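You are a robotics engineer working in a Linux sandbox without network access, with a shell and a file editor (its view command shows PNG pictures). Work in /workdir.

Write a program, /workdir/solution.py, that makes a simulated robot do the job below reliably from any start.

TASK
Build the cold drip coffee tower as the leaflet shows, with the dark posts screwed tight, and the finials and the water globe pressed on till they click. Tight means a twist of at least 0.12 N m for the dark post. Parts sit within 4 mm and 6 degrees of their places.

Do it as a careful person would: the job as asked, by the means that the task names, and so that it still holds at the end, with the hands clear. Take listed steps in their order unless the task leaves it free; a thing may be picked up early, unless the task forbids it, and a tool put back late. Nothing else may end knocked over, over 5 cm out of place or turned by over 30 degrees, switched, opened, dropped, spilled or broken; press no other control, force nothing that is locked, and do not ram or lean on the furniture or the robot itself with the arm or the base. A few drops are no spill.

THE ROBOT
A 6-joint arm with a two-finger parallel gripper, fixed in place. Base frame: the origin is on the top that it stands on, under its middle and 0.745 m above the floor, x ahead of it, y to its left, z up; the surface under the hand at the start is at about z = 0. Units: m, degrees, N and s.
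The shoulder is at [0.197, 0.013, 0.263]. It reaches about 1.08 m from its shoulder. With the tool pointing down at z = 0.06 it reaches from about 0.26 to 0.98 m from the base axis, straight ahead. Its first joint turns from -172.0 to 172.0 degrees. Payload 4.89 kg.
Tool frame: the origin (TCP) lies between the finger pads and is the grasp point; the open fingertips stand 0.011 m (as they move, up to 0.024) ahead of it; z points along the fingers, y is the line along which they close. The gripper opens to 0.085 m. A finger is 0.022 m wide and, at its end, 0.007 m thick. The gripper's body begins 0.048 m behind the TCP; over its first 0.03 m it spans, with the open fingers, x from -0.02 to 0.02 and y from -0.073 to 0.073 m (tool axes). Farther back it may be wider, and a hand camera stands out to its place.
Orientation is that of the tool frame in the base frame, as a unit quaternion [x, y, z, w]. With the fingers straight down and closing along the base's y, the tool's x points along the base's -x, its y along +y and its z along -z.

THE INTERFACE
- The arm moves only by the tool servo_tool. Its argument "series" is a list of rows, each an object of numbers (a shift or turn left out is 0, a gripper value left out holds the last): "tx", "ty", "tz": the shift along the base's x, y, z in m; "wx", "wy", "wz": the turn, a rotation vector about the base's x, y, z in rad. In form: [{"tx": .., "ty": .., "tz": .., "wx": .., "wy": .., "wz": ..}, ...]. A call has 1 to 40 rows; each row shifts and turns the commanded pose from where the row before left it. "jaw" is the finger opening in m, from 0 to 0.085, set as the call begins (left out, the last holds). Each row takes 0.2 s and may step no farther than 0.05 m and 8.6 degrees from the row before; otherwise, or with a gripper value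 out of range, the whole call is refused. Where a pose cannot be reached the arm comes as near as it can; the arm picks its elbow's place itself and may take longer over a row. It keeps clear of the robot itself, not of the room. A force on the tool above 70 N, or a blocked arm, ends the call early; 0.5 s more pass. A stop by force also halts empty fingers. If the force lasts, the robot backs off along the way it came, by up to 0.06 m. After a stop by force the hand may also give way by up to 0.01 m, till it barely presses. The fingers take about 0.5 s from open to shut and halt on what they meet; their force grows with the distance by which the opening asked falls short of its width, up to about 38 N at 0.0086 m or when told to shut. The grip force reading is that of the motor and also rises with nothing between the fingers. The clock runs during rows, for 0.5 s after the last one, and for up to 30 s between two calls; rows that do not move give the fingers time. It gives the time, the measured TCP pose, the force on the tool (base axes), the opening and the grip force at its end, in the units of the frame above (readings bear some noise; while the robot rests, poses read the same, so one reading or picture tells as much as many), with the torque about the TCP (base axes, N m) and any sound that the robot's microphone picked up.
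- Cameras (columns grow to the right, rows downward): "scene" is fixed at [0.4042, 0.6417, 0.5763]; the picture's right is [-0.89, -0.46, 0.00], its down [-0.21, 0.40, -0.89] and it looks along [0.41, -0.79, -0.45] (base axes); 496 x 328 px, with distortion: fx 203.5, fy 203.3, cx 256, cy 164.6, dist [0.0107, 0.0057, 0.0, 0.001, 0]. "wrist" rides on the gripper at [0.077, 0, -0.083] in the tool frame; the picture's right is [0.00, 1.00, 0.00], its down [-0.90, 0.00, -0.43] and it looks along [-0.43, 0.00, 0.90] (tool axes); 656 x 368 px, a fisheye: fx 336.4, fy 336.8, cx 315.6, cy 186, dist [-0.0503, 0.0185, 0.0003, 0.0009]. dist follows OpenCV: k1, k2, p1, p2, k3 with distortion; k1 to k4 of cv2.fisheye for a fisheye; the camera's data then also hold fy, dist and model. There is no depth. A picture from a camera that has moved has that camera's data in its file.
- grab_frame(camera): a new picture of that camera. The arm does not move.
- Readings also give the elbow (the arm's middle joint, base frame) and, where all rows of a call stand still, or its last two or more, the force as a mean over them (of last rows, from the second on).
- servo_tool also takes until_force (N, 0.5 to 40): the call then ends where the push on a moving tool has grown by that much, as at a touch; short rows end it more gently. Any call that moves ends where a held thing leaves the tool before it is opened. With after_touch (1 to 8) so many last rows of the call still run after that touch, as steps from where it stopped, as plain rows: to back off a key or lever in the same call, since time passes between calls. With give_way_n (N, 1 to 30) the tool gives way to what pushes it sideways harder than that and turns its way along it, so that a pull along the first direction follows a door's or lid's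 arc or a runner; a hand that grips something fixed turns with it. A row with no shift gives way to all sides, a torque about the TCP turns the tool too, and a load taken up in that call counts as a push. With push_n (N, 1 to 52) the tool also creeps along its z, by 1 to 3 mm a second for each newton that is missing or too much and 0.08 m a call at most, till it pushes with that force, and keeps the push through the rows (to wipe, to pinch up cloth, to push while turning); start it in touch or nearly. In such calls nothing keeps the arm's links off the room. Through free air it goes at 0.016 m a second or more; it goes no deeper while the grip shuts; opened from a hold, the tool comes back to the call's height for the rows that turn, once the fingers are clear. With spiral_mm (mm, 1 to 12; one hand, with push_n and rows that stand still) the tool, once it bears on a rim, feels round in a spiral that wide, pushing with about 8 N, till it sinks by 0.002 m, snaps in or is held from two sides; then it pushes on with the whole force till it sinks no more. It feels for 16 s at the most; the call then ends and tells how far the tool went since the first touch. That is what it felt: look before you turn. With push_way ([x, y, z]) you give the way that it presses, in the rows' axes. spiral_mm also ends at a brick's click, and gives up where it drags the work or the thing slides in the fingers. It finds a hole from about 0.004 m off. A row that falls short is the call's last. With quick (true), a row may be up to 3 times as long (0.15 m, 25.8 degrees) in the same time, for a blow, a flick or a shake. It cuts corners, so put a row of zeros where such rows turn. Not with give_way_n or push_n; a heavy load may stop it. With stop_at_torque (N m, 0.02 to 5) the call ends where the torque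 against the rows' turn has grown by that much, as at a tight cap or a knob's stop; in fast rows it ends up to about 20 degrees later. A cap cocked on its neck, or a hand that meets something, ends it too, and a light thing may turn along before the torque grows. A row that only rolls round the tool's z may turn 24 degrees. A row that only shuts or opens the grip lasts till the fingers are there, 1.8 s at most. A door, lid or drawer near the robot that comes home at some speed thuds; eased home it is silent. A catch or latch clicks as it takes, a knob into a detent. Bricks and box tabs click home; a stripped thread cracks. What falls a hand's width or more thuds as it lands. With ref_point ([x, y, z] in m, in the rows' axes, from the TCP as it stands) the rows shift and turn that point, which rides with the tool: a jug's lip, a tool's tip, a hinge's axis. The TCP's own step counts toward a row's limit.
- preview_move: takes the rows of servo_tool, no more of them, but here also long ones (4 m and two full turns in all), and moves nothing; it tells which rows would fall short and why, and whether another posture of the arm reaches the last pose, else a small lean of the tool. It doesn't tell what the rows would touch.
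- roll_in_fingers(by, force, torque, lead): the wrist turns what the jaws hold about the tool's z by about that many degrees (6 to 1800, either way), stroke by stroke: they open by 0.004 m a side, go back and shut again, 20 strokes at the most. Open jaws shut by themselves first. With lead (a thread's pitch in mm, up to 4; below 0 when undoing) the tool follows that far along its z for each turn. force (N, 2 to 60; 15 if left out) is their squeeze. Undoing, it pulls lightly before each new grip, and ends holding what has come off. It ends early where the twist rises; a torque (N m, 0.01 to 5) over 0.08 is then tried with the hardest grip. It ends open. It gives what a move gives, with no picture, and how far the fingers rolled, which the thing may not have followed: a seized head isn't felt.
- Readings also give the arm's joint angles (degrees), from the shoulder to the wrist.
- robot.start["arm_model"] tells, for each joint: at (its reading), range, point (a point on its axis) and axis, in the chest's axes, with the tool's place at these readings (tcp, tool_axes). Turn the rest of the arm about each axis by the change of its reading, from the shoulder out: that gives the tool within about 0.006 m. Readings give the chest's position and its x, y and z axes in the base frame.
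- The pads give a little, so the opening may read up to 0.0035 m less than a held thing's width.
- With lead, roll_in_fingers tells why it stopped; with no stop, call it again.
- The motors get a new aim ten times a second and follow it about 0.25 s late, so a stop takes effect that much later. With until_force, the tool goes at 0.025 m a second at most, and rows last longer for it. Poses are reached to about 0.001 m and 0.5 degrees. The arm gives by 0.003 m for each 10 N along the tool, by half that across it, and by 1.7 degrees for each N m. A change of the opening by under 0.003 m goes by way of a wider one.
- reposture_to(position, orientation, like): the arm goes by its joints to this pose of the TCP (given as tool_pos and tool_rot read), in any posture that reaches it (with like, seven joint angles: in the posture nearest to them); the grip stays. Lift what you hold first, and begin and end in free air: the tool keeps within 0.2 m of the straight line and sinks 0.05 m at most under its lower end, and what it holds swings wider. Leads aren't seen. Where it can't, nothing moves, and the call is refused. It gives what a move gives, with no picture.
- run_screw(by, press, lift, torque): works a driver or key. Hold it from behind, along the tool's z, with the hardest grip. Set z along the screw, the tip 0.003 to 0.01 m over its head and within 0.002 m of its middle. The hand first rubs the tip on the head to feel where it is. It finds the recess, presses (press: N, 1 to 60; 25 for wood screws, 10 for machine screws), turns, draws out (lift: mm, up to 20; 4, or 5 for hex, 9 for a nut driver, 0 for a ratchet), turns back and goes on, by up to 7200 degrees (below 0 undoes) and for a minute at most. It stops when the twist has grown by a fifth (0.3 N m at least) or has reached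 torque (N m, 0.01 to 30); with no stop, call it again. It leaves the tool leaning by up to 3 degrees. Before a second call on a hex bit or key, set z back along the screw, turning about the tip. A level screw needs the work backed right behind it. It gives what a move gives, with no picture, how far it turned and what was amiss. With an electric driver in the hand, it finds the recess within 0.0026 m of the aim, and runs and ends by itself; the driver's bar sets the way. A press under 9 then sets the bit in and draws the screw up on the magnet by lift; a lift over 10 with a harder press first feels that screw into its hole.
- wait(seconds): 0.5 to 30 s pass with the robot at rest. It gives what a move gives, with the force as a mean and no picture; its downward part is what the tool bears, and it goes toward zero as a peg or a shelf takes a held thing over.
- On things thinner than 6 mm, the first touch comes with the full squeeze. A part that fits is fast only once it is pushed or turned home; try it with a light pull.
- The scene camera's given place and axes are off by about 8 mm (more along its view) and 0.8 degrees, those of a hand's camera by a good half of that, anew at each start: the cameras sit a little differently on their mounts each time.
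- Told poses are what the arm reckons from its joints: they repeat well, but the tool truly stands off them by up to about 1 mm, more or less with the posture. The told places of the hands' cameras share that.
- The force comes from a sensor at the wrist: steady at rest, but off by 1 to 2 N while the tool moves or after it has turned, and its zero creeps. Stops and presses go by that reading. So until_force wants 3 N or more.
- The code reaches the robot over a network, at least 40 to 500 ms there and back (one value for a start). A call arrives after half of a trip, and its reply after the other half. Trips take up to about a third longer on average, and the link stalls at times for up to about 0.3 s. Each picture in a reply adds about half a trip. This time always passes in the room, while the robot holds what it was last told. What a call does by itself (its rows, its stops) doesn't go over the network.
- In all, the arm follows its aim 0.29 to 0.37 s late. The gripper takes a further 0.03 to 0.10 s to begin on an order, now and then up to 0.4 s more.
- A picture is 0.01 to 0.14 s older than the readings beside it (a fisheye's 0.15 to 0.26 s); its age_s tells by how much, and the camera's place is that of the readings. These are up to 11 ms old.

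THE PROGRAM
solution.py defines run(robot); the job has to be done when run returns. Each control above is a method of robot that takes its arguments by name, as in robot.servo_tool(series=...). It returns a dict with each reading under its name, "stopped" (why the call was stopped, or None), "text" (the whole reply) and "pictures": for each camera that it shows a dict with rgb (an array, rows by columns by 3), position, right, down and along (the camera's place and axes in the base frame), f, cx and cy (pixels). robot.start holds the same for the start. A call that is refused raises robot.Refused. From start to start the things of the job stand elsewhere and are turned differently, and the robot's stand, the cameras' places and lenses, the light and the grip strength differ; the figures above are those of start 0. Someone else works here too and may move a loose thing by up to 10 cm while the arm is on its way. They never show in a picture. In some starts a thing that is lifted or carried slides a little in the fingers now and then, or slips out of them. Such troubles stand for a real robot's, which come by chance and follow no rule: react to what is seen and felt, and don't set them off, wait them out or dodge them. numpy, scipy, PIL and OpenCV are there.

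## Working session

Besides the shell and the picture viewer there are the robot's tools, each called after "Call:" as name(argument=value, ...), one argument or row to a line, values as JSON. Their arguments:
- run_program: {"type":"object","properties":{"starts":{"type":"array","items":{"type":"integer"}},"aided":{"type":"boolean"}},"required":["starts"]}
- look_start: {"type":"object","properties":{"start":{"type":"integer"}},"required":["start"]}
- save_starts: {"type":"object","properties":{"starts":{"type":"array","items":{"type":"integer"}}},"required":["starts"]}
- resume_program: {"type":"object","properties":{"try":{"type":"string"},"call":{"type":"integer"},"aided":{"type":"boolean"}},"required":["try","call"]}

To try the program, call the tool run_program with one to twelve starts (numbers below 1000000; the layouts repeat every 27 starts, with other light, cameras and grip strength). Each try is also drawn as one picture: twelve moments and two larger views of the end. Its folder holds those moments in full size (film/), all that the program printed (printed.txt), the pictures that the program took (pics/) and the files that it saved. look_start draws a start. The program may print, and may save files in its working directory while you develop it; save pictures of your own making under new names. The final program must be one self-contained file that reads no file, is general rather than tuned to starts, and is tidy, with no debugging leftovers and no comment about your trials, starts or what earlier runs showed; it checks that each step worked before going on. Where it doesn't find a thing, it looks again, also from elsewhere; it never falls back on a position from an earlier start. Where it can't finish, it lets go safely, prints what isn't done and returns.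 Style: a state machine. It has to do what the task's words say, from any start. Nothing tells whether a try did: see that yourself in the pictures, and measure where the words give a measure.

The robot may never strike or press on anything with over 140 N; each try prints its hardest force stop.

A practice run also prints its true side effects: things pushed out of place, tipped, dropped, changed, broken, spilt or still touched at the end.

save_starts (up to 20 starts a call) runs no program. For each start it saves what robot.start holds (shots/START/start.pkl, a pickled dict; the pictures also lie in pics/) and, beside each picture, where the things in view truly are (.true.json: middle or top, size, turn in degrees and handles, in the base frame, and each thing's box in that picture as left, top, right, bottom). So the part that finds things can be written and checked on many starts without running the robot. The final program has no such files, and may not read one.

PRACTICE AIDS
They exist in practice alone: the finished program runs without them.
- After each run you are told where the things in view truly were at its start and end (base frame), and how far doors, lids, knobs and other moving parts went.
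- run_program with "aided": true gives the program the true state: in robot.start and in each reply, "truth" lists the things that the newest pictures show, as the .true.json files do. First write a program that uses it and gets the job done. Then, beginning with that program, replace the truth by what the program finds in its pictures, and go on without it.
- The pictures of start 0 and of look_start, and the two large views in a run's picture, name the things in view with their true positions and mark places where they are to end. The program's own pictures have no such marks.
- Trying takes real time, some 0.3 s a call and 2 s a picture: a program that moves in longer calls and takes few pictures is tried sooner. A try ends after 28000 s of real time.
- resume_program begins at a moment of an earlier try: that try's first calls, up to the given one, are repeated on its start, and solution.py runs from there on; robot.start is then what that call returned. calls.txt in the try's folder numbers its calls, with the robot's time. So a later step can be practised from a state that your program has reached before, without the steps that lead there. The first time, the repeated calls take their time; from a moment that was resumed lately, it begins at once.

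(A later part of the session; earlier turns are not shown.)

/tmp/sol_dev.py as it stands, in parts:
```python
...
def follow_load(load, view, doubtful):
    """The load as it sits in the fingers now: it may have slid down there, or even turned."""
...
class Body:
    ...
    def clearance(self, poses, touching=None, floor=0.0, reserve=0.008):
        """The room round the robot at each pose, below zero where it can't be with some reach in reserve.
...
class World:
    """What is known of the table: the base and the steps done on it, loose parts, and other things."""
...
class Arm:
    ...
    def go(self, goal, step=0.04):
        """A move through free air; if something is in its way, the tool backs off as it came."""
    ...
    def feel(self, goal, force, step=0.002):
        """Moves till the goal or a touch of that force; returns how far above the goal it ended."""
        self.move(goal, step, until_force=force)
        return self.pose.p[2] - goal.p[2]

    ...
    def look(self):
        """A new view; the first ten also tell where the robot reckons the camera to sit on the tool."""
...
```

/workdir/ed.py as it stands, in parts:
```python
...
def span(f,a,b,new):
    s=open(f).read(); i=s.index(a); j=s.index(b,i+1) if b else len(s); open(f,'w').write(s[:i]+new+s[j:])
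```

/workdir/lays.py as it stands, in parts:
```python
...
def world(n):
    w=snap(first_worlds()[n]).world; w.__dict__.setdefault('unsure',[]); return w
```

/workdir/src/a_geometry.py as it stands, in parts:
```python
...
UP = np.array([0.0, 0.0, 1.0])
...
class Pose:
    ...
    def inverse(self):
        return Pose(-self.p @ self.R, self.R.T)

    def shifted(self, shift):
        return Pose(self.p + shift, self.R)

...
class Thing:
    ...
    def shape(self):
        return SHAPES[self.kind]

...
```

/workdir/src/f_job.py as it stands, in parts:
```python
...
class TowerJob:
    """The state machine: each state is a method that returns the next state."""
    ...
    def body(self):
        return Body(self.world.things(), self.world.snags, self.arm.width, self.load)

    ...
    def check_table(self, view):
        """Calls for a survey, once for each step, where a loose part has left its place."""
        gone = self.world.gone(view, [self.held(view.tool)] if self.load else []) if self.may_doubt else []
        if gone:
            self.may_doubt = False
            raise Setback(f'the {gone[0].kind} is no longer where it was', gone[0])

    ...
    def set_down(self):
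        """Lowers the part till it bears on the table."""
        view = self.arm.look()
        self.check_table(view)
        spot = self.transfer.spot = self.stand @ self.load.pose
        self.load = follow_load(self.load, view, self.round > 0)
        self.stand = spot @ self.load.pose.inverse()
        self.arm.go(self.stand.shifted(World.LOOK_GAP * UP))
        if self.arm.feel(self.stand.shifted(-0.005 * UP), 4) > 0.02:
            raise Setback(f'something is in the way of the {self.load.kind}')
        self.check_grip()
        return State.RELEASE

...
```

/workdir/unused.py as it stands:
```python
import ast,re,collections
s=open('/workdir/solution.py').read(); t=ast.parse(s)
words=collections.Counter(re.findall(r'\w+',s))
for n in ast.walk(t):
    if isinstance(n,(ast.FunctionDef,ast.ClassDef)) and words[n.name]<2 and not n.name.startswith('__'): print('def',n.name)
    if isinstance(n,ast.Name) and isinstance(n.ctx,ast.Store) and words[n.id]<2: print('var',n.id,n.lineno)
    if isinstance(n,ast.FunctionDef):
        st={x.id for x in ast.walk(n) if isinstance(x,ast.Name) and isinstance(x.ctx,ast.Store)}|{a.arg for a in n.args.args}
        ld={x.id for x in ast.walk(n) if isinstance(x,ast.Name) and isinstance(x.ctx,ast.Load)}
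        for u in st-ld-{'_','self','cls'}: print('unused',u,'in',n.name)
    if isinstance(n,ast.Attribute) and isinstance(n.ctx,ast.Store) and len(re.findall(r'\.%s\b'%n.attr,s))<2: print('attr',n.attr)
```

```bash
cd /workdir; cat src/e_arm.py; grep -n "def follow_load" -A28 src/*.py; cat resume.sh; ls runs/038_start173 | head -100; cat t64.py
```

```text
# ---------------------------------------------------------------- moving the arm

class Setback(Exception):
    """Something went wrong that calls for a fresh look; it may name a part, and a pose to keep away from."""

    def __init__(self, message, thing=None, snag=None):
        super().__init__(message)
        self.thing, self.snag = thing, snag


class Arm:
    """The robot's controls, with its last readings and the pose that it is commanded to."""

    def __init__(self, robot):
        self.robot = robot
        self.mounts = []
        self.correction = Pose()
        self.sounds = []
        self.note(robot.start)
        self.aim = self.pose

    def note(self, reply):
        """Takes in a reply's readings; returns why the call stopped early, if it did."""
        self.pose = Pose(reply['tool_pos'], Rotation.from_quat(reply['tool_rot']).as_matrix())
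        self.width = reply['width']
        self.sounds += re.findall(r'\w+', str(reply.get('heard') or ''))
        return reply['stopped']

    def rest(self):
        self.note(self.robot.wait(seconds=0.5))

    def move(self, goal, step, **options):
        """Goes straight to the goal in rows of at most that step; returns why it stopped early, if it did."""
        count = len(between(self.aim, goal, step, 7))
        row = dict(zip(('tx', 'ty', 'tz', 'wx', 'wy', 'wz'), map(float, self.aim.twist_to(goal) / count)))
        for sent in range(0, count, 39):
            rows = [row] * min(39, count - sent) + [{'tx': 0.0}] * (count - sent <= 39)
            stopped = self.note(self.robot.servo_tool(series=rows, **options))
            if stopped:
                self.rest()
                self.aim = self.pose
                return stopped
        miss = goal.twist_to(self.pose)
        self.aim = goal.twisted(0.3 * miss, goal.p)
        if np.linalg.norm(miss[:3]) > 0.006 and not options:
            self.aim = self.pose
            return 'it fell short'
        return None

    def go(self, goal, step=0.04):
        """A move through free air; if something is in its way, the tool backs off as it came."""
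        start, stopped, snag = self.aim, self.move(goal, step), None
        if stopped and 'left the tool' not in stopped:
            snag = self.pose
            self.move(between(snag, start, 0.05, 15)[0], 0.02)
        if stopped:
            raise Setback(f'a move was stopped: {stopped}', snag=snag)

    def settle(self, goal):
        """A move through free air, corrected till the tool is right over the goal."""
        for _ in range(3):
            self.go(goal, 0.015)
            if np.linalg.norm((self.pose.p - goal.p)[:2]) < 0.5 * MM:
                return
            self.aim = self.pose

    def feel(self, goal, force, step=0.002):
        """Moves till the goal or a touch of that force; returns how far above the goal it ended."""
        self.move(goal, step, until_force=force)
        return self.pose.p[2] - goal.p[2]

    def wipe(self, stroke, force):
        """Moves level by the stroke, bearing down with that force."""
        self.move(self.aim.shifted(stroke), 0.002, push_n=force, push_way=[0, 0, -1])
        self.aim = self.pose

    def set_jaw(self, opening):
        self.note(self.robot.servo_tool(series=[{'tx': 0.0}] * 3, jaw=float(min(opening, 0.085))))

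    def screw(self, degrees, torque):
        """Rolls the held thing; returns whether the torque was reached, and how far the fingers rolled."""
        reply = self.robot.roll_in_fingers(by=degrees, force=30, torque=torque, lead=float(np.sign(degrees)))
        stopped = self.note(reply)
        self.aim = self.pose
        return 'torque asked' in str(stopped), abs(reply.get('fingers rolled', 0))

    def look(self):
        """A new view; the first ten also tell where the robot reckons the camera to sit on the tool."""
        self.rest()
        picture = self.robot.grab_frame(camera='wrist')['pictures']['wrist']
        self.mounts.append(CAMERA_MOUNT.twist_to(self.pose.inverse() @ camera_pose(picture)))
        mount = CAMERA_MOUNT.twisted(np.mean(self.mounts[:10], axis=0), CAMERA_MOUNT.p)
        return View(picture, self.width, self.correction, mount)
src/b_vision.py:226:def follow_load(load, view, doubtful):
src/b_vision.py-227-    """The load as it sits in the fingers now: it may have slid down there, or even turned."""
src/b_vision.py-228-    held = load.at(view.tool @ load.pose)
src/b_vision.py-229-    lowered = max((held.at(held.pose.shifted(-drop * MM * UP)) for drop in range(-4, 18)), key=view.match)
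src/b_vision.py-230-    best = fit([lowered], [view], freedoms(z=0.5))
src/b_vision.py-231-    pose, to_beat = best.motion @ lowered.pose, best.score + (0.03 if doubtful else 0.08) + 4 / max(best.points, 1)
src/b_vision.py-232-    if np.linalg.norm(pose.p - held.pose.p) < 1.5 * MM:
src/b_vision.py-233-        pose = held.pose
src/b_vision.py-234-    axes = turn('z', view.tool.yaw)
src/b_vision.py-235-    ways = [freedoms(axes, x=1.5, z=2.5, ry=5), freedoms(axes, x=0.7, y=1, z=1.5, rz=6)]
src/b_vision.py-236-    for start, twists in itertools.product((lowered, held), ways if load.shape.symmetry else ways[:1]):
src/b_vision.py-237-        askew = fit([start], [view], twists, pivot=view.tool((0, 0, fingertip_advance(view.width) - 0.005)))
src/b_vision.py-238-        if askew.score > to_beat:
src/b_vision.py-239-            pose, to_beat = askew.motion @ start.pose, askew.score
src/b_vision.py-240-    return load.at(view.tool.inverse() @ pose)
src/b_vision.py-241-
src/b_vision.py-242-
src/b_vision.py-243-def measure_mount(views, thing):
src/b_vision.py-244-    """The error of the camera's mount, from spots that several views share.
src/b_vision.py-245-
src/b_vision.py-246-    These tell little of the camera's height, so that is set by a thing that stands on the table.
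src/b_vision.py-247-    """
src/b_vision.py-248-    sift = cv2.SIFT_create(contrastThreshold=0.02, enable_precise_upscale=True)
src/b_vision.py-249-    features = []
src/b_vision.py-250-    for view in views:
src/b_vision.py-251-        spots, marks = sift.detectAndCompute(cv2.cvtColor(view.rgb, cv2.COLOR_RGB2GRAY),
src/b_vision.py-252-                                             cv2.erode(view.free, np.ones((9, 9))).astype(np.uint8))
src/b_vision.py-253-        if len(spots) > 1:
src/b_vision.py-254-            features.append((view.told, view.sight(np.array([spot.pt for spot in spots])), marks))
--
src/x_debug.py:51:def follow_load(load,view,doubtful):
src/x_debug.py-52-    _D['quiet']=True; r=_follow(load,view,doubtful); _D['quiet']=False
src/x_debug.py-53-    a,b=(t.at(view.tool@t.pose) for t in (load,r)); e=''
src/x_debug.py-54-    tr=[x for x in _D['truth'] or [] if _NAMES.get(x['name'],x['name'])==load.kind]
src/x_debug.py-55-    if tr:
src/x_debug.py-56-        x=min(tr,key=lambda x:np.linalg.norm(b.middle-x['centre'])); e='err'+_r((b.middle-x['centre'])*1000)+' size'+_r(x['size'],3)
src/x_debug.py-57-    d=np.linalg.norm(r.pose.p-load.pose.p)
src/x_debug.py-58-    print('    %s v%d match %.2f -> %.2f'%('SLID' if d>1e-4 else 'held',view.n,view.match(a),view.match(b)),_r((r.pose.p-load.pose.p)*1000),'lean %.1f'%(a.pose.inverse()@b.pose).lean,e)
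src/x_debug.py-59-    return r
src/x_debug.py-60-_feel=Arm.feel
src/x_debug.py-61-def _feel2(s,goal,force,step=0.002):
src/x_debug.py-62-    e0=s.pose.p-goal.p; r=_feel(s,goal,force,step); print('    feel',force,'from',_r(e0*1000),'to',_r((s.pose.p-goal.p)*1000),'F',_D['rep']['force'],'w',s.width); return r
src/x_debug.py-63-Arm.feel=_feel2
src/x_debug.py-64-_wipe=Arm.wipe
src/x_debug.py-65-def _wipe2(s,stroke,force):
src/x_debug.py-66-    p=s.pose.p; _wipe(s,stroke,force); print('    wipe',_r(stroke*1000),'went',_r((s.pose.p-p)*1000),'F',_D['rep']['force'],_D['rep']['stopped'])
src/x_debug.py-67-Arm.wipe=_wipe2
src/x_debug.py-68-def _dump(o):
src/x_debug.py-69-    if isinstance(o,(list,tuple)): return [_dump(a) for a in o]
src/x_debug.py-70-    if type(o).__name__ in('Pose','Thing','Leaflet','World','Transfer','Grasp','Stand','Clutter'): return {'#':type(o).__name__,**{k:_dump(v) for k,v in o.__dict__.items()}}
src/x_debug.py-71-    if isinstance(o,np.ndarray) and o.size>1000: return {'#':'img','png':cv2.imencode('.png',np.uint8(np.clip(o*1000,0,255)))[1]}
src/x_debug.py-72-    return o
src/x_debug.py-73-def _undump(o):
src/x_debug.py-74-    if isinstance(o,list): return [_undump(a) for a in o]
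src/x_debug.py-75-    if isinstance(o,dict) and o.get('#')=='img': return cv2.imdecode(o['png'],0)/1000
src/x_debug.py-76-    if isinstance(o,dict) and '#' in o:
src/x_debug.py-77-        c=globals()[o['#']]; r=c.__new__(c); r.__dict__.update({k:_undump(v) for k,v in o.items() if k!='#'}); return r
src/x_debug.py-78-    return o
src/x_debug.py-79-_SNAP=None
#!/bin/bash
# ./resume.sh runs/NNN_startK/s0123_STATE.pkl [extra.py] : builds solution.py that goes on from that snapshot
cd /workdir; ./build.sh $2; python -c "
import sys,base64,zlib
print('_SNAP=%r'%base64.b64encode(zlib.compress(open('$1','rb').read())))" >> solution.py
calls.txt
film
film.png
log.txt
pics
printed.txt
s0000_SURVEY.pkl
s0030_APPROACH.pkl
s0030_CHOOSE.pkl
s0030_INSPECT.pkl
s0035_RECOVER.pkl
s0036_SURVEY.pkl
s0053_APPROACH.pkl
s0053_CHOOSE.pkl
s0053_INSPECT.pkl
s0063_CARRY.pkl
s0070_RECOVER.pkl
s0072_RECOVER.pkl
s0073_SURVEY.pkl
s0089_CARRY.pkl
s0089_RECOVER.pkl
s0090_SURVEY.pkl
s0105_CARRY.pkl
s0105_RECOVER.pkl
s0106_SURVEY.pkl
s0121_CARRY.pkl
s0121_RECOVER.pkl
s0122_SURVEY.pkl
s0137_CARRY.pkl
s0137_RECOVER.pkl
s0138_SURVEY.pkl
s0153_CARRY.pkl
s0153_RECOVER.pkl
s0154_SURVEY.pkl
s0169_CARRY.pkl
s0169_RECOVER.pkl
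s0170_SURVEY.pkl
s0185_CARRY.pkl
s0185_RECOVER.pkl
s0186_SURVEY.pkl
s0201_CARRY.pkl
s0201_RECOVER.pkl
s0202_SURVEY.pkl
s0217_CARRY.pkl
s0217_RECOVER.pkl
s0218_SURVEY.pkl
s0233_CARRY.pkl
s0233_RECOVER.pkl
s0234_SURVEY.pkl
s0249_CARRY.pkl
s0249_RECOVER.pkl
s0250_SURVEY.pkl
s0265_CARRY.pkl
s0265_RECOVER.pkl
s0266_SURVEY.pkl
s0281_CARRY.pkl
s0281_RECOVER.pkl
s0282_RECOVER.pkl
s0283_RECOVER.pkl
s0284_RECOVER.pkl
s0285_RECOVER.pkl
s0286_RECOVER.pkl
solution.py
v001.pkl
v002.pkl
v003.pkl
v004.pkl
v005.pkl
v006.pkl
v007.pkl
v008.pkl
v009.pkl
v010.pkl
v011.pkl
v012.pkl
v013.pkl
v014.pkl
v015.pkl
v016.pkl
v017.pkl
v018.pkl
v019.pkl
v020.pkl
v021.pkl
v022.pkl
v023.pkl
v024.pkl
v025.pkl
v026.pkl
v027.pkl
v028.pkl
v029.pkl
v030.pkl
v031.pkl
v032.pkl
v033.pkl
v034.pkl
v035.pkl
v036.pkl
v037.pkl
from snap import *
for n in ('s0063_CARRY','s0070_RECOVER','s0072_RECOVER','s0089_CARRY'):
    j=snap(f'runs/038_start173/{n}.pkl'); w=j.world
    print(n,'aim',show(j.aim),'| stand',show(j.stand))
    g=Grasp(j.load.pose.inverse(),j.transfer.grasp.width); print('   hand',g.hand.p.round(4),'tip',g.hand((0,0,fingertip_advance(.026))).round(4),'lean',g.hand.lean)
held=j.load.at(j.aim@j.load.pose); th=w.things(); t0=time.time()
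sp=list(itertools.islice(w.free_spots(held,False),250)); print(len(sp),time.time()-t0)
ok=[i for i,s in enumerate(sp) if w.pick_stand(held.at(s),g,th)]; print(ok,[sp[i].p.round(2) for i in ok[:4]])
b=Body(th,w.snags,g.opening)
for s in sp[:3]:
    tools=[s@standing((0,0,0),a)@g.hand for a in (0,120,240)]
    print(s.p.round(2),b.clearance(tools,()),Body([],[],g.opening).clearance(tools,()),[show(t) for t in tools][0])
```

```bash
cd /workdir; sed -n 285,458p src/d_planning.py
```

```text
        axes = turn('ZXY', [thing.pose.yaw, *lean]) @ attitude(yaw)
        aside = offset - radius * np.sin(np.radians(lean[0]))
        tip = top + aside * thing.pose.R[:, 1] + 7 * MM * abs(axes[2, 1]) * UP
        hand = thing.pose.inverse() @ Pose(tip - fingertip_advance(0) * axes[:, 2], axes)
        yield Grasp(hand, 0.0, spare=0.0, presses=True)


def side_touches(thing, way):
    """Shut fingertips low behind a lying part that is to be pushed that way, with room to come down there."""
    ends, floor = hand_balls(0)[0], thing.pose(thing.shape.edges[:, :3])[:, 2].min()
    backs = np.arange(0, 0.12, 0.002)[:, None] * -way
    for lean, yaw in itertools.product(LEANS, (90, -90, 0, 180)):
        axes = turn('ZXY', [heading(way), *lean]) @ attitude(yaw)
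        tip = thing.middle * [1, 1, 0] + (floor + np.abs(axes[2, :2]) @ [0.011, 0.007] + 0.002) * UP
        tool = Pose(tip - fingertip_advance(0) * axes[:, 2], axes)
        balls = tool(ends[:, :3]) + (backs[:, None] + np.outer((0, 0.01, 0.02), UP))[:, :, None]
        clear = (thing.distance(balls) > ends[:, 3]).all((1, 2))
        yield Grasp(thing.pose.inverse() @ tool.shifted(backs[clear.argmax()]), 0.0, spare=0.0)


def grasps(thing, purpose):
    """The ways to hold a part in order to 'mount' it, or to 'stand' or 'lay' it elsewhere; the best first."""
    found = lying_grasps(thing, purpose) if thing.lying else upright_grasps(thing.kind, purpose == 'mount')
    return sorted(found, key=lambda grasp: grasp.cost)


@dataclass
class Stand:
    """A pose of the tool at a part, and how good it is."""
    tool: Pose
    merit: float


def hidden(site, tools, things):
    """For each pose of the tool, whether things stand between its camera and a site."""
    eyes = np.array([tool(CAMERA_MOUNT.p) for tool in tools])
    sights = site + (eyes - site)[:, None] * np.linspace(0.2, 1, 30)[:, None]
    return support(sights, things).min(1) < 0.01


def best_stand(part, grasp, body, rise, touching=(), screens=()):
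    """The best turn of a grasp round a part, with room to come and go from that far above; or None.

    Where it can, it keeps the screens out of the camera's sight of the part.
    """
    turns = [0] if part.lying or not grasp.width else np.arange(0, 360, part.shape.symmetry or 10)
    tools = [part.pose @ standing((0, 0, 0), angle) @ grasp.hand for angle in turns]
    room = body.clearance(tools + [tool.shifted(rise * UP) for tool in tools], touching).reshape(2, -1).min(0)
    if room.max() < 0:
        return None
    roll = posture(np.array([tool.p for tool in tools]), np.array([tool.R for tool in tools]))[1]
    merits = 80 * np.minimum(room, 0.007) + 15 * np.minimum(room, 0.03) - 0.4 * np.abs(roll) / 180
    if screens:
        merits -= 0.6 * hidden(part.middle, tools, screens)
    merits[room < 0] = -np.inf
    return Stand(tools[merits.argmax()], merits.max())


def hover_height(kind):
    """How far above its grasp the open hand is clear of a part, and sees it well."""
    return max(SHAPES[kind].height - PARTS[kind].low * MM + 0.022, 0.05)


@dataclass
class Transfer:
    """A part, how to grip it, and the spot where it is to go (None: the tower); or the strokes that nudge it there."""
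    thing: Thing
    grasp: Grasp
    merit: float
    spot: Pose = None
    strokes: tuple = ()


class World:
    """What is known of the table: the base and the steps done on it, loose parts, and other things."""
    LOOK_GAP = 0.022
    ABSENT = 0.25

    def __init__(self):
        self.leaflet = None
        self.base = None
        self.done = 0
        self.loose = []
        self.unsure = []
        self.snags = []
        self.nudges = []
        self.others = []
        self.ground = None
        self.clutter = None
        self.first_clutter = None

    def seat(self, step):
        kind, pose = STEPS[step]
        return Thing(kind, self.base.pose @ pose)

    def tower(self, steps=None):
        if self.base is None:
            return []
        built = [self.seat(step) for step in range(self.done if steps is None else steps)]
        built = [thing.at(thing.pose.shifted(-THREAD_DEPTH * UP)) if thing.kind == 'dark post' else thing
                 for thing in built]
        return [self.base, Thing('studs', self.base.pose), *built]

    def things(self, but=None):
        return [thing for thing in self.tower() + self.loose + self.others if thing is not but]

    def things_at(self, step, but):
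        """The things that will be about when that step is due."""
        later = {kind for kind, _ in STEPS[step:]}
        return (self.tower(step) + self.others
                + [thing for thing in self.loose if thing.kind in later and thing is not but])

    def follow_tower(self, views, spread=2):
        """Corrects the base's pose by the tower's solid parts; returns whether they showed there."""
        tower = self.tower()
        found = fit([thing for thing in tower if not thing.shape.clear], views,
                    freedoms(x=spread, y=spread, rz=spread), tower + self.loose, self.base.pose.p)
        if found.score > 0.35:
            self.base.pose = found.motion @ self.base.pose
        return found.score > 0.35

    def find_seat(self, view, held):
        """The pose of the seat that is due, by the parts it lies on; None if the tower isn't there."""
        self.loose.append(held)
        shown = self.follow_tower([view])
        self.loose.remove(held)
        seat, things = self.seat(self.done), self.tower() + [held]
        mates = [thing for thing in things if thing.kind == PARTS[seat.kind].mate]
        mates = [mate for mate in mates if mate.distance(seat.pose.p) < 0.003] or mates
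        twists = freedoms(x=0.7, y=0.7, **({'rz': 0.7} if len(mates) > 1 or mates[0].shape.symmetry else {}))
        return fit(mates, [view], twists, things, seat.pose.p).motion @ seat.pose if shown else None

    def find_tower(self, chart):
        """Looks for the tower all over the table, at every turn; returns whether it showed."""
        base = max(chart.upright('base', 1, []), key=lambda thing: thing.score, default=None)
        if base is None or base.score < 0.55:
            return False
        trials = []
        for yaw in range(0, 360 if self.done else 120, 8):
            self.base = base.at(standing(base.pose.p, yaw))
            tower = self.tower()
            marks = [thing for thing in tower if thing.kind in ('studs', 'dark post', 'pale post', 'finial')]
            found = fit(marks, chart.views, freedoms(x=0.5, y=0.5, rz=2), tower, base.pose.p)
            trials.append((found.score, found.motion @ self.base.pose))
        score, self.base.pose = max(trials, key=lambda trial: trial[0])
        return score > 0.3

    def follow_rack(self):
        """Corrects the rack's place by the posts on its pegs, which show better than its edges."""
        for rack in [thing for thing in self.others if thing.kind == 'rack']:
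            offsets = [post.pose.p - peg for post in self.loose for peg in pegs_of(rack)
                       if np.linalg.norm(post.pose.p - peg) < 0.008]
            if len(offsets) > 2:
                rack.pose = rack.pose.shifted(np.median(offsets, axis=0) * [1, 1, 0])

    def gone(self, view, held=()):
        """The loose parts that should show well in a view but don't."""
        things = self.things() + list(held)
        ways = [(thing, view.camera.p - thing.middle) for thing in self.loose]
        near = [thing for thing, way in ways if np.linalg.norm(way) < min(0.45, 2 * way[2])]
        fits = [(thing, locate(thing, [view], things, 2)) for thing in near]
        return [thing for thing, found in fits if found.score < self.ABSENT
                and found.points > 0.6 * len(thing.shape.contour(thing.pose.local(view.camera.p))[0])]

    def top_shows(self, views):
        """Whether the part that was mounted last is seen in its seat."""
        tower = self.tower()
        solid = [thing for thing in tower if not thing.shape.clear]
        found = fit(tower[-1:], views, freedoms(x=1, y=1, z=1), solid)
        return found.score > self.ABSENT

    def review(self, views):
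        """Follows what still shows, and makes the other parts unsure; returns whether the tower was found."""
        if not self.follow_tower(views, 3) and not self.find_tower(Chart(views)):
```

```bash
cd /workdir; sed -n 1,90p runs/038_start173/log.txt | cut -c1-260; sed -n 60,75p runs/038_start173/calls.txt | cut -c1-260; cat snap.py; sed -n 79,121p src/x_debug.py
```

```text
   SURVEY call 0 t 0
    fit v1 base x2 dof3 score 0.82 n2942 d[-0.2 -0.3 0.0] r[0.0 0.0 -0.2] 
   found 18 of 18 [] [] mount [3.0 -2.2 4.6] [-0.4 0.2 0.3]
   INSPECT call 30 t 50.9
== step 0 valve plate [1.037 -0.358 0.000] tilt 36 skew 24 spot [0.495 0.235 0.000] lean 0  call 30 t 50.9
    fit v11 valve plate x1 dof3 score 0.03 n395 d[-1.0 3.9 0.0] r[0.0 0.0 2.0] 
    fit v11 valve plate x1 dof3 score 0.11 n395 d[-13.5 -7.6 0.0] r[0.0 0.0 3.8] 
APPROACH: the valve plate is not seen as it was
   RECOVER call 35 t 76.5
   SURVEY call 36 t 79.2
    fit v12 base x2 dof3 score 0.82 n2942 d[-0.1 -0.1 0.0] r[0.0 0.0 -0.1] 
   found 18 of 18 [] [] mount [3.0 -2.2 4.6] [-0.4 0.2 0.3]
   INSPECT call 53 t 106.2
== step 0 valve plate [1.010 -0.309 0.000] tilt 30 skew 0 spot [0.495 0.235 0.000] lean 0  call 53 t 106.2
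    fit v17 valve plate x1 dof3 score 0.86 n310 d[0.1 -0.4 0.0] r[0.0 0.0 0.0] 
    fit v17 valve plate x1 dof3 score 0.86 n310 d[0.1 -0.4 0.0] r[0.0 0.0 0.0] 
    feel 6 from [-0.4 0.9 38.1] to [-0.4 0.5 -0.0] F [0.5, -0.1, 0.3] w 0.0479
    fit v18 valve plate x1 dof3 score 0.88 n123 d[1.8 -1.0 0.0] r[0.0 0.0 0.1] 
    gripped 0.0258 32.6 load [-50.9 0.5 61.3]
    SLID v19 match 0.14 -> 0.75 [9.2 -0.0 9.6] lean 11.8 
    feel 4 from [1.3 0.3 27.8] to [1.1 0.4 27.8] F [0.1, -0.6, -0.3] w 0.0258
SET_DOWN: something is in the way of the valve plate
   RECOVER call 70 t 145.9
RECOVER: a move was stopped: it fell short
   RECOVER call 72 t 148.5
   SURVEY call 73 t 149.9
    fit v20 base x2 dof3 score 0.81 n2937 d[-0.0 -0.0 0.0] r[0.0 0.0 -0.2] 
   found 17 of 18 [] [] mount [3.0 -2.2 4.6] [-0.4 0.2 0.3]
There is no room to put the valve plate where it was to go
PARK: there is no room for the valve plate on the table
   RECOVER call 89 t 179.2
   SURVEY call 90 t 183.5
    fit v25 base x2 dof3 score 0.83 n2938 d[-0.0 0.0 0.0] r[0.0 0.0 0.3] 
   found 17 of 18 [] [] mount [3.0 -2.2 4.6] [-0.4 0.2 0.3]
There is no room to put the valve plate where it was to go
PARK: there is no room for the valve plate on the table
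   RECOVER call 105 t 208.1
   SURVEY call 106 t 212.5
    fit v30 base x2 dof3 score 0.81 n2937 d[0.2 -0.0 0.0] r[0.0 0.0 -0.2] 
   found 17 of 18 [] [] mount [3.0 -2.2 4.6] [-0.4 0.2 0.3]
There is no room to put the valve plate where it was to go
PARK: there is no room for the valve plate on the table
   RECOVER call 121 t 237.2
   SURVEY call 122 t 241.4
    fit v35 base x2 dof3 score 0.81 n2938 d[-0.0 0.1 0.0] r[0.0 0.0 -0.0] 
   found 17 of 18 [] [] mount [3.0 -2.2 4.6] [-0.4 0.2 0.3]
There is no room to put the valve plate where it was to go
PARK: there is no room for the valve plate on the table
   RECOVER call 137 t 266.4
   SURVEY call 138 t 270.9
    fit v40 base x2 dof3 score 0.82 n2936 d[-0.0 -0.2 0.0] r[0.0 0.0 -0.1] 
   found 17 of 18 [] [] mount [3.0 -2.2 4.6] [-0.4 0.2 0.3]
There is no room to put the valve plate where it was to go
PARK: there is no room for the valve plate on the table
   RECOVER call 153 t 295.9
   SURVEY call 154 t 300.3
    fit v45 base x2 dof3 score 0.81 n2939 d[-0.0 0.1 0.0] r[0.0 0.0 -0.0] 
   found 17 of 18 [] [] mount [3.0 -2.2 4.6] [-0.4 0.2 0.3]
There is no room to put the valve plate where it was to go
PARK: there is no room for the valve plate on the table
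   RECOVER call 169 t 325.0
   SURVEY call 170 t 329.4
    fit v50 base x2 dof3 score 0.82 n2936 d[-0.0 0.0 0.0] r[0.0 0.0 0.1] 
   found 17 of 18 [] [] mount [3.0 -2.2 4.6] [-0.4 0.2 0.3]
There is no room to put the valve plate where it was to go
PARK: there is no room for the valve plate on the table
   RECOVER call 185 t 354.7
   SURVEY call 186 t 358.9
    fit v55 base x2 dof3 score 0.81 n2934 d[0.0 0.1 0.0] r[0.0 0.0 0.0] 
   found 17 of 18 [] [] mount [3.0 -2.2 4.6] [-0.4 0.2 0.3]
There is no room to put the valve plate where it was to go
PARK: there is no room for the valve plate on the table
   RECOVER call 201 t 383.7
   SURVEY call 202 t 387.9
    fit v60 base x2 dof3 score 0.82 n2936 d[-0.0 0.0 0.0] r[0.0 0.0 -0.0] 
   found 17 of 18 [] [] mount [3.0 -2.2 4.6] [-0.4 0.2 0.3]
There is no room to put the valve plate where it was to go
PARK: there is no room for the valve plate on the table
   RECOVER call 217 t 412.9
   SURVEY call 218 t 417.3
    fit v65 base x2 dof3 score 0.82 n2936 d[-0.1 -0.2 0.0] r[0.0 0.0 0.0] 
   found 17 of 18 [] [] mount [3.0 -2.2 4.6] [-0.4 0.2 0.3]
There is no room to put the valve plate where it was to go
PARK: there is no room for the valve plate on the table
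   RECOVER call 233 t 442.4
   SURVEY call 234 t 446.7
    fit v70 base x2 dof3 score 0.83 n2937 d[0.2 0.2 0.0] r[0.0 0.0 -0.1] 
   found 17 of 18 [] [] mount [3.0 -2.2 4.6] [-0.4 0.2 0.3]
There is no room to put the valve plate where it was to go
PARK: there is no room for the valve plate on the table
60 123.7 s servo_tool
61 125.7 s servo_tool
62 127.2 s wait
63 127.7 s grab_frame
64 130.2 s servo_tool
65 136.2 s servo_tool
66 138.3 s servo_tool
67 139.7 s wait
68 140.1 s grab_frame
69 141.8 s servo_tool
70 145.9 s servo_tool
71 147.3 s servo_tool
72 148.5 s servo_tool
73 149.9 s servo_tool
74 155.6 s servo_tool
75 159.8 s servo_tool
from dev import *
import sol_dev
def undump(o):
    if isinstance(o,list): return [undump(a) for a in o]
    if isinstance(o,dict) and o.get('#')=='img': return cv2.imdecode(o['png'],0)/1000
    if isinstance(o,dict) and '#' in o:
        c=getattr(sol_dev,o['#']); r=c.__new__(c); r.__dict__.update({k:undump(v) for k,v in o.items() if k!='#'}); return r
    return o
class J: pass
def snap(f):
    name,d,m,a,calls,n=pickle.load(open(glob.glob(f)[0],'rb')); j=J(); j.__dict__.update({k:undump(v) for k,v in d.items()}); j.mount=undump(m); j.aim=undump(a); j.n=n
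    j.world.others=[j.world.clutter if t.kind=='clutter' else t for t in j.world.others]
    j.world.__dict__.setdefault('snags',[]); j.world.__dict__.setdefault('nudges',[]); j.world.leaflet.__init__(j.world.leaflet.pose); j.world.others[:1]=[j.world.leaflet]
    return j
def show(p):
    l,roll,ok=posture(p.p[None],p.R[None])
    span=np.linalg.norm(l[0,15]-SHOULDER); ok=ok.round(3)
    return '%s yaw %.0f tilt %.0f roll %.0f span %.3f %s'%(p.p.round(3),p.yaw,np.degrees(np.arctan2(-p.R[2,0],-p.R[2,2])),roll[0],span,ok[0])
def relink(j):
    j.world.unsure=[next((t for t in j.world.loose if t.kind==u.kind and np.allclose(t.pose.p,u.pose.p)),u) for u in j.world.unsure]; return j
_SNAP=None
def _snap(s,name):
    d={k:_dump(v) for k,v in s.__dict__.items() if k not in('robot','arm','views')}; d['_mounts']=s.arm.mounts[:10]
    pickle.dump((name,d,_dump(s.arm.correction),_dump(s.arm.aim),_D['calls'],_D['n']),open('s%04d_%s.pkl'%(_D['calls'],name),'wb'))
def _restore(j):
    import base64,zlib
    name,d,m,a,_D['calls'],_D['n']=pickle.loads(zlib.decompress(base64.b64decode(_SNAP)))
    j.__dict__.update({k:_undump(v) for k,v in d.items()}); j.arm.correction=_undump(m); j.arm.mounts=list(getattr(j,'_mounts',[])); j.arm.aim=_undump(a)
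    w=j.world; w.__dict__.setdefault('nudges',[]); w.others=[w.clutter if t.kind=='clutter' else t for t in w.others]
    w.unsure=[t for t in w.loose if any(t.kind==u.kind and np.allclose(t.pose.p,u.pose.p) for u in w.unsure)]
    if j.transfer:
        for t in j.world.loose:
            if t.kind==j.transfer.thing.kind and np.allclose(t.pose.p,j.transfer.thing.pose.p): j.transfer.thing=t
    real=TowerJob.survey
    def first(s): TowerJob.survey=real; return State[name]
    TowerJob.survey=first
def _wrap(name):
    f=getattr(TowerJob,name.lower())
    def g(s):
        _D['state']=name; _D['job']=s; t=s.transfer
        if name=='APPROACH': print('== step',s.world.done,t.thing.kind,_r(t.thing.pose.p,3),'tilt %.0f skew %.0f'%(np.degrees(np.arctan2(-t.grasp.hand.R[2,0],-t.grasp.hand.R[2,2])),t.grasp.skew),'spot '+_r(t.spot.p,3)+' lean %.0f'%t.spot.lean if t.spot else '','LYING %.0f'%t.thing.pose.lean if t.thing.lying else '','call',_D['calls'],'t',_D['time'])
        elif name in('SURVEY','RECOVER','LEAVE','AIM','INSPECT'): print('  ',name,'call',_D['calls'],'t',_D['time'])
        if name in('INSPECT','CHOOSE','AIM','SURVEY','CARRY','RECOVER','INSERT','APPROACH'): _snap(s,name)
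        try: r=f(s)
        except Setback: raise
        except Exception as e:
            if 'call cap' in str(e): raise SystemExit('call cap')
            print('FAULT',traceback.format_exc()); raise
        if name=='CHART' or name=='INSPECT' and r is State.INSPECT: print('   found',len(s.world.loose),'of',len(STEPS)-s.world.done,[(t.kind,round(float(t.score),2)) for t in s.world.loose+s.world.others if getattr(t,'score',1)<.92],[(t.kind,_r(t.middle,3),round(float(t.pose.lean)),round(float(t.pose.yaw)),round(float(t.score),2)) for t in s.world.loose if t.lying or t in s.world.unsure],'mount',_r(s.arm.correction.p*1000),_r(np.mean(s.arm.mounts[:10],0)[:3]*1000))
        if name in('PUSH','DRAG'): print('    nudged',[_r(k*1000) for k in t.strokes])
        if name=='GRASP': print('    gripped',s.arm.width,_D['rep']['finger_force'],'load',_r(s.load.pose.p*1000))
        return r
    setattr(TowerJob,name.lower(),g)
for _s in State:
    if _s is not State.DONE: _wrap(_s.name)
def run(robot):
    t=time.time()
    try:
        j=TowerJob(_Robot(robot))
        if _SNAP: _restore(j)
        j.run()
    except (Exception,SystemExit): print(traceback.format_exc())
    import resource; print('real time %.0f cpu %.0f calls %d MB %d'%(time.time()-t,time.process_time(),_D['calls'],resource.getrusage(0).ru_maxrss/1e3))
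```

```bash
cd /workdir; python t64.py 2>&1 | cut -c1-250; sed -n 1,30p src/x_debug.py | cut -c1-220; cat build.sh; cat ed.py
```

```text
s0063_CARRY aim [ 0.991 -0.238  0.028] yaw -75 tilt 30 roll 55 span 0.804 0.011 | stand [ 0.991 -0.239  0.028] yaw -75 tilt 30 roll 55 span 0.804 0.011
   hand [0.0749 0.0002 0.0275] tip [0.0629 0.0002 0.0068] lean 149.8517443750982
s0070_RECOVER aim [0.435 0.185 0.028] yaw 40 tilt 41 roll -44 span 0.174 0.012 | stand [0.435 0.184 0.025] yaw 40 tilt 42 roll -44 span 0.175 0.013
   hand [0.0785 0.0001 0.0248] tip [0.0626 0.0002 0.0071] lean 138.0164569272749
s0072_RECOVER aim [0.436 0.185 0.048] yaw 40 tilt 38 roll -43 span 0.168 0.006 | stand [0.435 0.184 0.025] yaw 40 tilt 42 roll -44 span 0.175 0.013
   hand [0.0785 0.0001 0.0248] tip [0.0626 0.0002 0.0071] lean 138.0164569272749
s0089_CARRY aim [ 0.799 -0.248  0.37 ] yaw -135 tilt -10 roll 104 span 0.734 0.07 | stand [0.435 0.184 0.025] yaw 40 tilt 42 roll -44 span 0.175 0.013
   hand [0.0785 0.0001 0.0248] tip [0.0626 0.0002 0.0071] lean 138.0164569272749
4 0.26970386505126953
[] []
[0.38 0.15 0.  ] [-0.10273115 -1.         -0.02991812] [-0.00273115 -1.         -0.00273115] [0.388 0.222 0.025] yaw -100 tilt 42 roll 141 span 0.420 0.033
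[0.39 0.15 0.  ] [-0.00273115 -1.         -0.02141951] [-0.00273115 -1.         -0.00273115] [0.45  0.196 0.025] yaw -140 tilt 42 roll 163 span 0.503 0.011
[0.5  0.24 0.  ] [-0.05892445 -0.00273115 -0.00273115] [-0.00273115 -0.00273115 -0.00273115] [0.481 0.312 0.025] yaw -80 tilt 42 roll 125 span 0.508 0.049


# ================= development only
import pickle, time, traceback
_NAMES={'tower base':'base','coffee carafe':'carafe','wide ring plate':'ring plate','grounds glass':'glass','ceramic filter':'filter','drip dish':'dish','drip valve':'valve','globe lid':'lid','brass finial':'finial','wat
_D=dict(n=0,state='',calls=0,truth=None,job=None,quiet=False,time=0)
_print=print
def print(*a):
    t=' '.join(map(str,a)); open('log.txt','a').write(t+'\n')
    if not t.startswith((' ','==')): _print(t)
def _r(a,k=1): return '['+' '.join('%.*f'%(k,x) for x in np.ravel(a))+']'
class _Robot:
    def __init__(s,r): s.r=r; s.start=r.start; s.Refused=r.Refused
    def __getattr__(s,name):
        def call(**k):
            rep=getattr(s.r,name)(**k); _D['calls']+=1
            if _D['calls']>1500: raise RuntimeError('call cap')
            if name=='grab_frame': _D['truth']=rep.get('truth'); _D['pic']=rep['pictures'][k['camera']]
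            else:
                _D['time']=rep['time']
                if rep.get('heard') or name=='roll_in_fingers' or (rep['stopped'] and 'force on the tool ch' not in rep['stopped']): print('   !',name,rep.get('heard'),rep['stopped'],rep.get('fingers rolled',''),rep['for
                _D['rep']=rep
            return rep
        return call
_look=Arm.look
def _look2(s):
    v=_look(s); _D['n']+=1; j=_D['job']; v.n=_D['n']
    pic=dict(_D['pic']); pic['rgb']=None
    pickle.dump(dict(pic=pic,width=s.width,mount=(s.correction.p,s.correction.R),tool=(v.tool.p,v.tool.R),truth=_D['truth'],state=_D['state'],done=j.world.done,calls=_D['calls'],
      things=[(t.kind,t.pose.p,t.pose.R) for t in j.world.things() if t.kind!='clutter'],load=j.load and (j.load.kind,j.load.pose.p,j.load.pose.R),
#!/bin/bash
# ./build.sh [final]
cd /workdir
if [ "$1" = final ]; then cat src/[a-w]_*.py > solution.py; else cat src/[a-x]_*.py $1 > solution.py; fi
python -c "import ast;ast.parse(open('solution.py').read())" && wc -l solution.py
A,B,C,D,E,F,X=['/workdir/src/%s.py'%n for n in 'a_geometry b_vision c_finding d_planning e_arm f_job x_debug'.split()]
def sub(f,a,b,n=1):
    s=open(f).read(); assert s.count(a)>=1,(f,a); assert n==0 or s.count(a)==1,('many',f,a); open(f,'w').write(s.replace(a,b))
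def span(f,a,b,new):
    s=open(f).read(); i=s.index(a); j=s.index(b,i+1) if b else len(s); open(f,'w').write(s[:i]+new+s[j:])
```

```bash
cd /workdir; python - <<'EOF'
from ed import *
span(F,'''        """Lowers the part till it bears on the table."""''','''        if self.arm.feel(self.stand.shifted(-0.005 * UP), 4) > 0.02:''','''        """Lowers the part till it bears on the table; a plate that hangs askew lays itself flat there."""
        view = self.arm.look()
        self.check_table(view)
        spot = self.transfer.spot = self.stand @ self.load.pose
        load = self.load if self.load.shape.symmetry else follow_load(self.load, view, self.round > 0)
        stand = spot @ load.pose.inverse()
        if self.body().clearance([stand], (), reserve=0.002)[0] > -0.005:
            self.load, self.stand = load, stand
        self.arm.go(self.stand.shifted(World.LOOK_GAP * UP))
''')
EOF
grep -n "def set_down" -A16 src/f_job.py; grep -n "symmetry" src/a_geometry.py | head; cat > cap.py <<'EOF'

_choose=TowerJob.choose
def _choose2(s):
    if s.world.done>=1: raise SystemExit('enough')
    return _choose(s)
TowerJob.choose=_choose2
EOF
./resume.sh runs/038_start173/s0063_CARRY.pkl cap.py
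```

```text
331:    def set_down(self):
332-        """Lowers the part till it bears on the table; a plate that hangs askew lays itself flat there."""
333-        view = self.arm.look()
334-        self.check_table(view)
335-        spot = self.transfer.spot = self.stand @ self.load.pose
336-        load = self.load if self.load.shape.symmetry else follow_load(self.load, view, self.round > 0)
337-        stand = spot @ load.pose.inverse()
338-        if self.body().clearance([stand], (), reserve=0.002)[0] > -0.005:
339-            self.load, self.stand = load, stand
340-        self.arm.go(self.stand.shifted(World.LOOK_GAP * UP))
341-        if self.arm.feel(self.stand.shifted(-0.005 * UP), 4) > 0.02:
342-            raise Setback(f'something is in the way of the {self.load.kind}')
343-        self.check_grip()
344-        return State.RELEASE
345-
346-    def aim(self):
347-        """Measures both the part and its seat in one picture."""
160:    def __init__(self, hull, profile=None, edges=(), clear=False, symmetry=0):
164:        self.symmetry = symmetry
208:                 symmetry=120)
221:    return Shape(hull, edges=[slab(traced(corners), 20)], symmetry=180)
240:                 edges=[turned([(2.6, 24), (2.6, 33), (2, 35)], spot) for spot in spots], symmetry=120)
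2279 solution.py
```

Call:
resume_program(
  try="038_start173",
  call=63,
)

```text
start 173: the program ran to its end; ended at 302 s after 37 calls; force stops 0; side effects: none; picture: runs/039_start173/film.png
truly, at the start (base frame, m): tower base middle [0.675, -0.177, 0.018], turned 134.0 degrees; pale post middle [0.795, -0.468, 0.082], turned 120.0 degrees; pale post middle [0.765, -0.416, 0.082], turned 120.0 degrees; pale post middle [0.735, -0.364, 0.082], turned 120.0 degrees; coffee carafe middle [0.369, -0.035, 0.041], turned 69.0 degrees; wide ring plate middle [0.869, -0.248, 0.005], turned -47.0 degrees; grounds glass middle [0.711, -0.012, 0.035], turned -48.0 degrees; ceramic filter middle [0.532, -0.227, 0.025], turned 65.0 degrees; drip dish middle [0.617, 0.042, 0.009], turned -44.0 degrees; valve plate middle [1.033, -0.342, 0.005], turned 12.0 degrees; drip valve middle [0.502, -0.107, 0.026], turned -116.0 degrees; globe lid middle [0.552, 0.143, 0.016], turned 70.0 degrees; dark post middle [0.847, -0.438, 0.079], turned 120.0 degrees; brass finial middle [0.606, -0.035, 0.013], turned -42.0 degrees; dark post middle [0.817, -0.386, 0.079], turned 120.0 degrees; brass finial middle [0.466, 0.138, 0.013], turned -63.0 degrees
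truly, at the end (base frame, m): tower base middle [0.674, -0.177, 0.018], turned 134.0 degrees; pale post middle [0.795, -0.468, 0.082], turned 120.0 degrees; pale post middle [0.765, -0.416, 0.082], turned 120.0 degrees; pale post middle [0.735, -0.364, 0.082], turned 120.0 degrees; coffee carafe middle [0.369, -0.035, 0.041], turned 69.0 degrees; wide ring plate middle [0.869, -0.248, 0.005], turned -47.0 degrees; grounds glass middle [0.711, -0.012, 0.035], turned -48.0 degrees; ceramic filter middle [0.532, -0.227, 0.025], turned 65.0 degrees; drip dish middle [0.617, 0.042, 0.009], turned -44.0 degrees; valve plate middle [0.482, 0.224, 0.005], turned 130.0 degrees; drip valve middle [0.502, -0.107, 0.026], turned -116.0 degrees; globe lid middle [0.552, 0.143, 0.016], turned 70.0 degrees; dark post middle [0.847, -0.438, 0.079], turned 120.0 degrees; brass finial middle [0.606, -0.035, 0.013], turned -42.0 degrees; dark post middle [0.817, -0.386, 0.079], turned 120.0 degrees; brass finial middle [0.466, 0.138, 0.013], turned -63.0 degrees
Traceback (most recent call last):
  File "solution.py", line 2271, in run
    j.run()
    ~~~~~^^
  File "solution.py", line 1766, in run
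    state = getattr(self, state.name.lower())()
  File "solution.py", line 2277, in _choose2
    if s.world.done>=1: raise SystemExit('enough')
                        ^^^^^^^^^^^^^^^^^^^^^^^^^^
SystemExit: enough

real time 141 cpu 3 calls 100 MB 153
```

```bash
cd /workdir; cat runs/039_start173/log.txt | cut -c1-220 | head -40; grep -n "def set_down" -A14 src/f_job.py
```

```text
    feel 4 from [0.5 0.2 26.3] to [0.6 0.1 4.8] F [0.1, 0.0, 0.3] w 0.0258
    fit v20 valve plate x1 dof3 score 0.89 n325 d[-2.2 -0.2 0.0] r[0.0 0.0 0.3] 
    fit v20 valve plate x1 dof3 score 0.89 n325 d[-2.2 -0.2 0.0] r[0.0 0.0 0.3] 
== step 0 dark post [0.788 -0.334 0.020] tilt -0 skew 0   call 76 t 154.0
    fit v21 dark post x1 dof2 score 0.79 n207 d[-0.3 -0.4 0.0] r[0.0 0.0 0.0] 
    fit v21 dark post x1 dof2 score 0.79 n207 d[-0.3 -0.4 0.0] r[0.0 0.0 0.0] 
    feel 6 from [-0.1 -0.8 63.7] to [-0.0 -0.9 -0.2] F [0.2, 0.1, 0.1] w 0.0437
    fit v22 dark post x1 dof3 score 0.86 n137 d[0.3 -1.2 0.0] r[0.0 0.2 0.0] 
    gripped 0.0224 32.9 load [-0.5 0.0 88.1]
   AIM call 89 t 182.7
    held v23 match 0.78 -> 0.78 [-0.0 -0.0 0.0] lean 0.0 
    fit v23 base x2 dof3 score 0.90 n343 d[0.5 -0.2 0.0] r[0.0 0.0 -0.5] 
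    fit v23 studs x1 dof3 score 0.79 n43 d[-0.1 -0.2 0.0] r[0.0 0.0 -0.0] 
    feel 5 from [-0.3 -0.4 15.4] to [-0.1 0.4 5.0] F [1.7, 3.7, 0.6] w 0.0224
   ! roll_in_fingers None None 1050.0 [-1.4, 0.5, -5.3] 0.0338
   ! roll_in_fingers None the twist at the wrist rose to the torque asked for 385.0 [-0.1, 0.1, -0.3] 0.0338
    fit v24 base x3 dof3 score 0.78 n671 d[-0.9 -0.4 0.0] r[0.0 0.0 0.1] 
    fit v24 dark post x1 dof3 score 0.56 n206 d[-0.5 0.1 0.0] r[0.0 0.0 0.0] 
Traceback (most recent call last):
  File "solution.py", line 2271, in run
    j.run()
    ~~~~~^^
  File "solution.py", line 1766, in run
    state = getattr(self, state.name.lower())()
  File "solution.py", line 2277, in _choose2
    if s.world.done>=1: raise SystemExit('enough')
                        ^^^^^^^^^^^^^^^^^^^^^^^^^^
SystemExit: enough

real time 141 cpu 3 calls 100 MB 153
331:    def set_down(self):
332-        """Lowers the part till it bears on the table; a plate that hangs askew lays itself flat there."""
333-        view = self.arm.look()
334-        self.check_table(view)
335-        spot = self.transfer.spot = self.stand @ self.load.pose
336-        load = self.load if self.load.shape.symmetry else follow_load(self.load, view, self.round > 0)
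337-        stand = spot @ load.pose.inverse()
338-        if self.body().clearance([stand], (), reserve=0.002)[0] > -0.005:
339-            self.load, self.stand = load, stand
340-        self.arm.go(self.stand.shifted(World.LOOK_GAP * UP))
341-        if self.arm.feel(self.stand.shifted(-0.005 * UP), 4) > 0.02:
342-            raise Setback(f'something is in the way of the {self.load.kind}')
343-        self.check_grip()
344-        return State.RELEASE
345-
```

```bash
cd /workdir; awk 'length>120' src/[a-w]_*.py; python unused.py; ./build.sh final; cp -r src keep/src_v11; cp solution.py keep/final_v11.py; grep -n "open(\|pickle\|truth\|_D\[" solution.py | head
```

```text
def calibrate
def inspect
def approach
def carry
def park
def set_down
def release
def check
def recover
unused s in first
2152 solution.py
```

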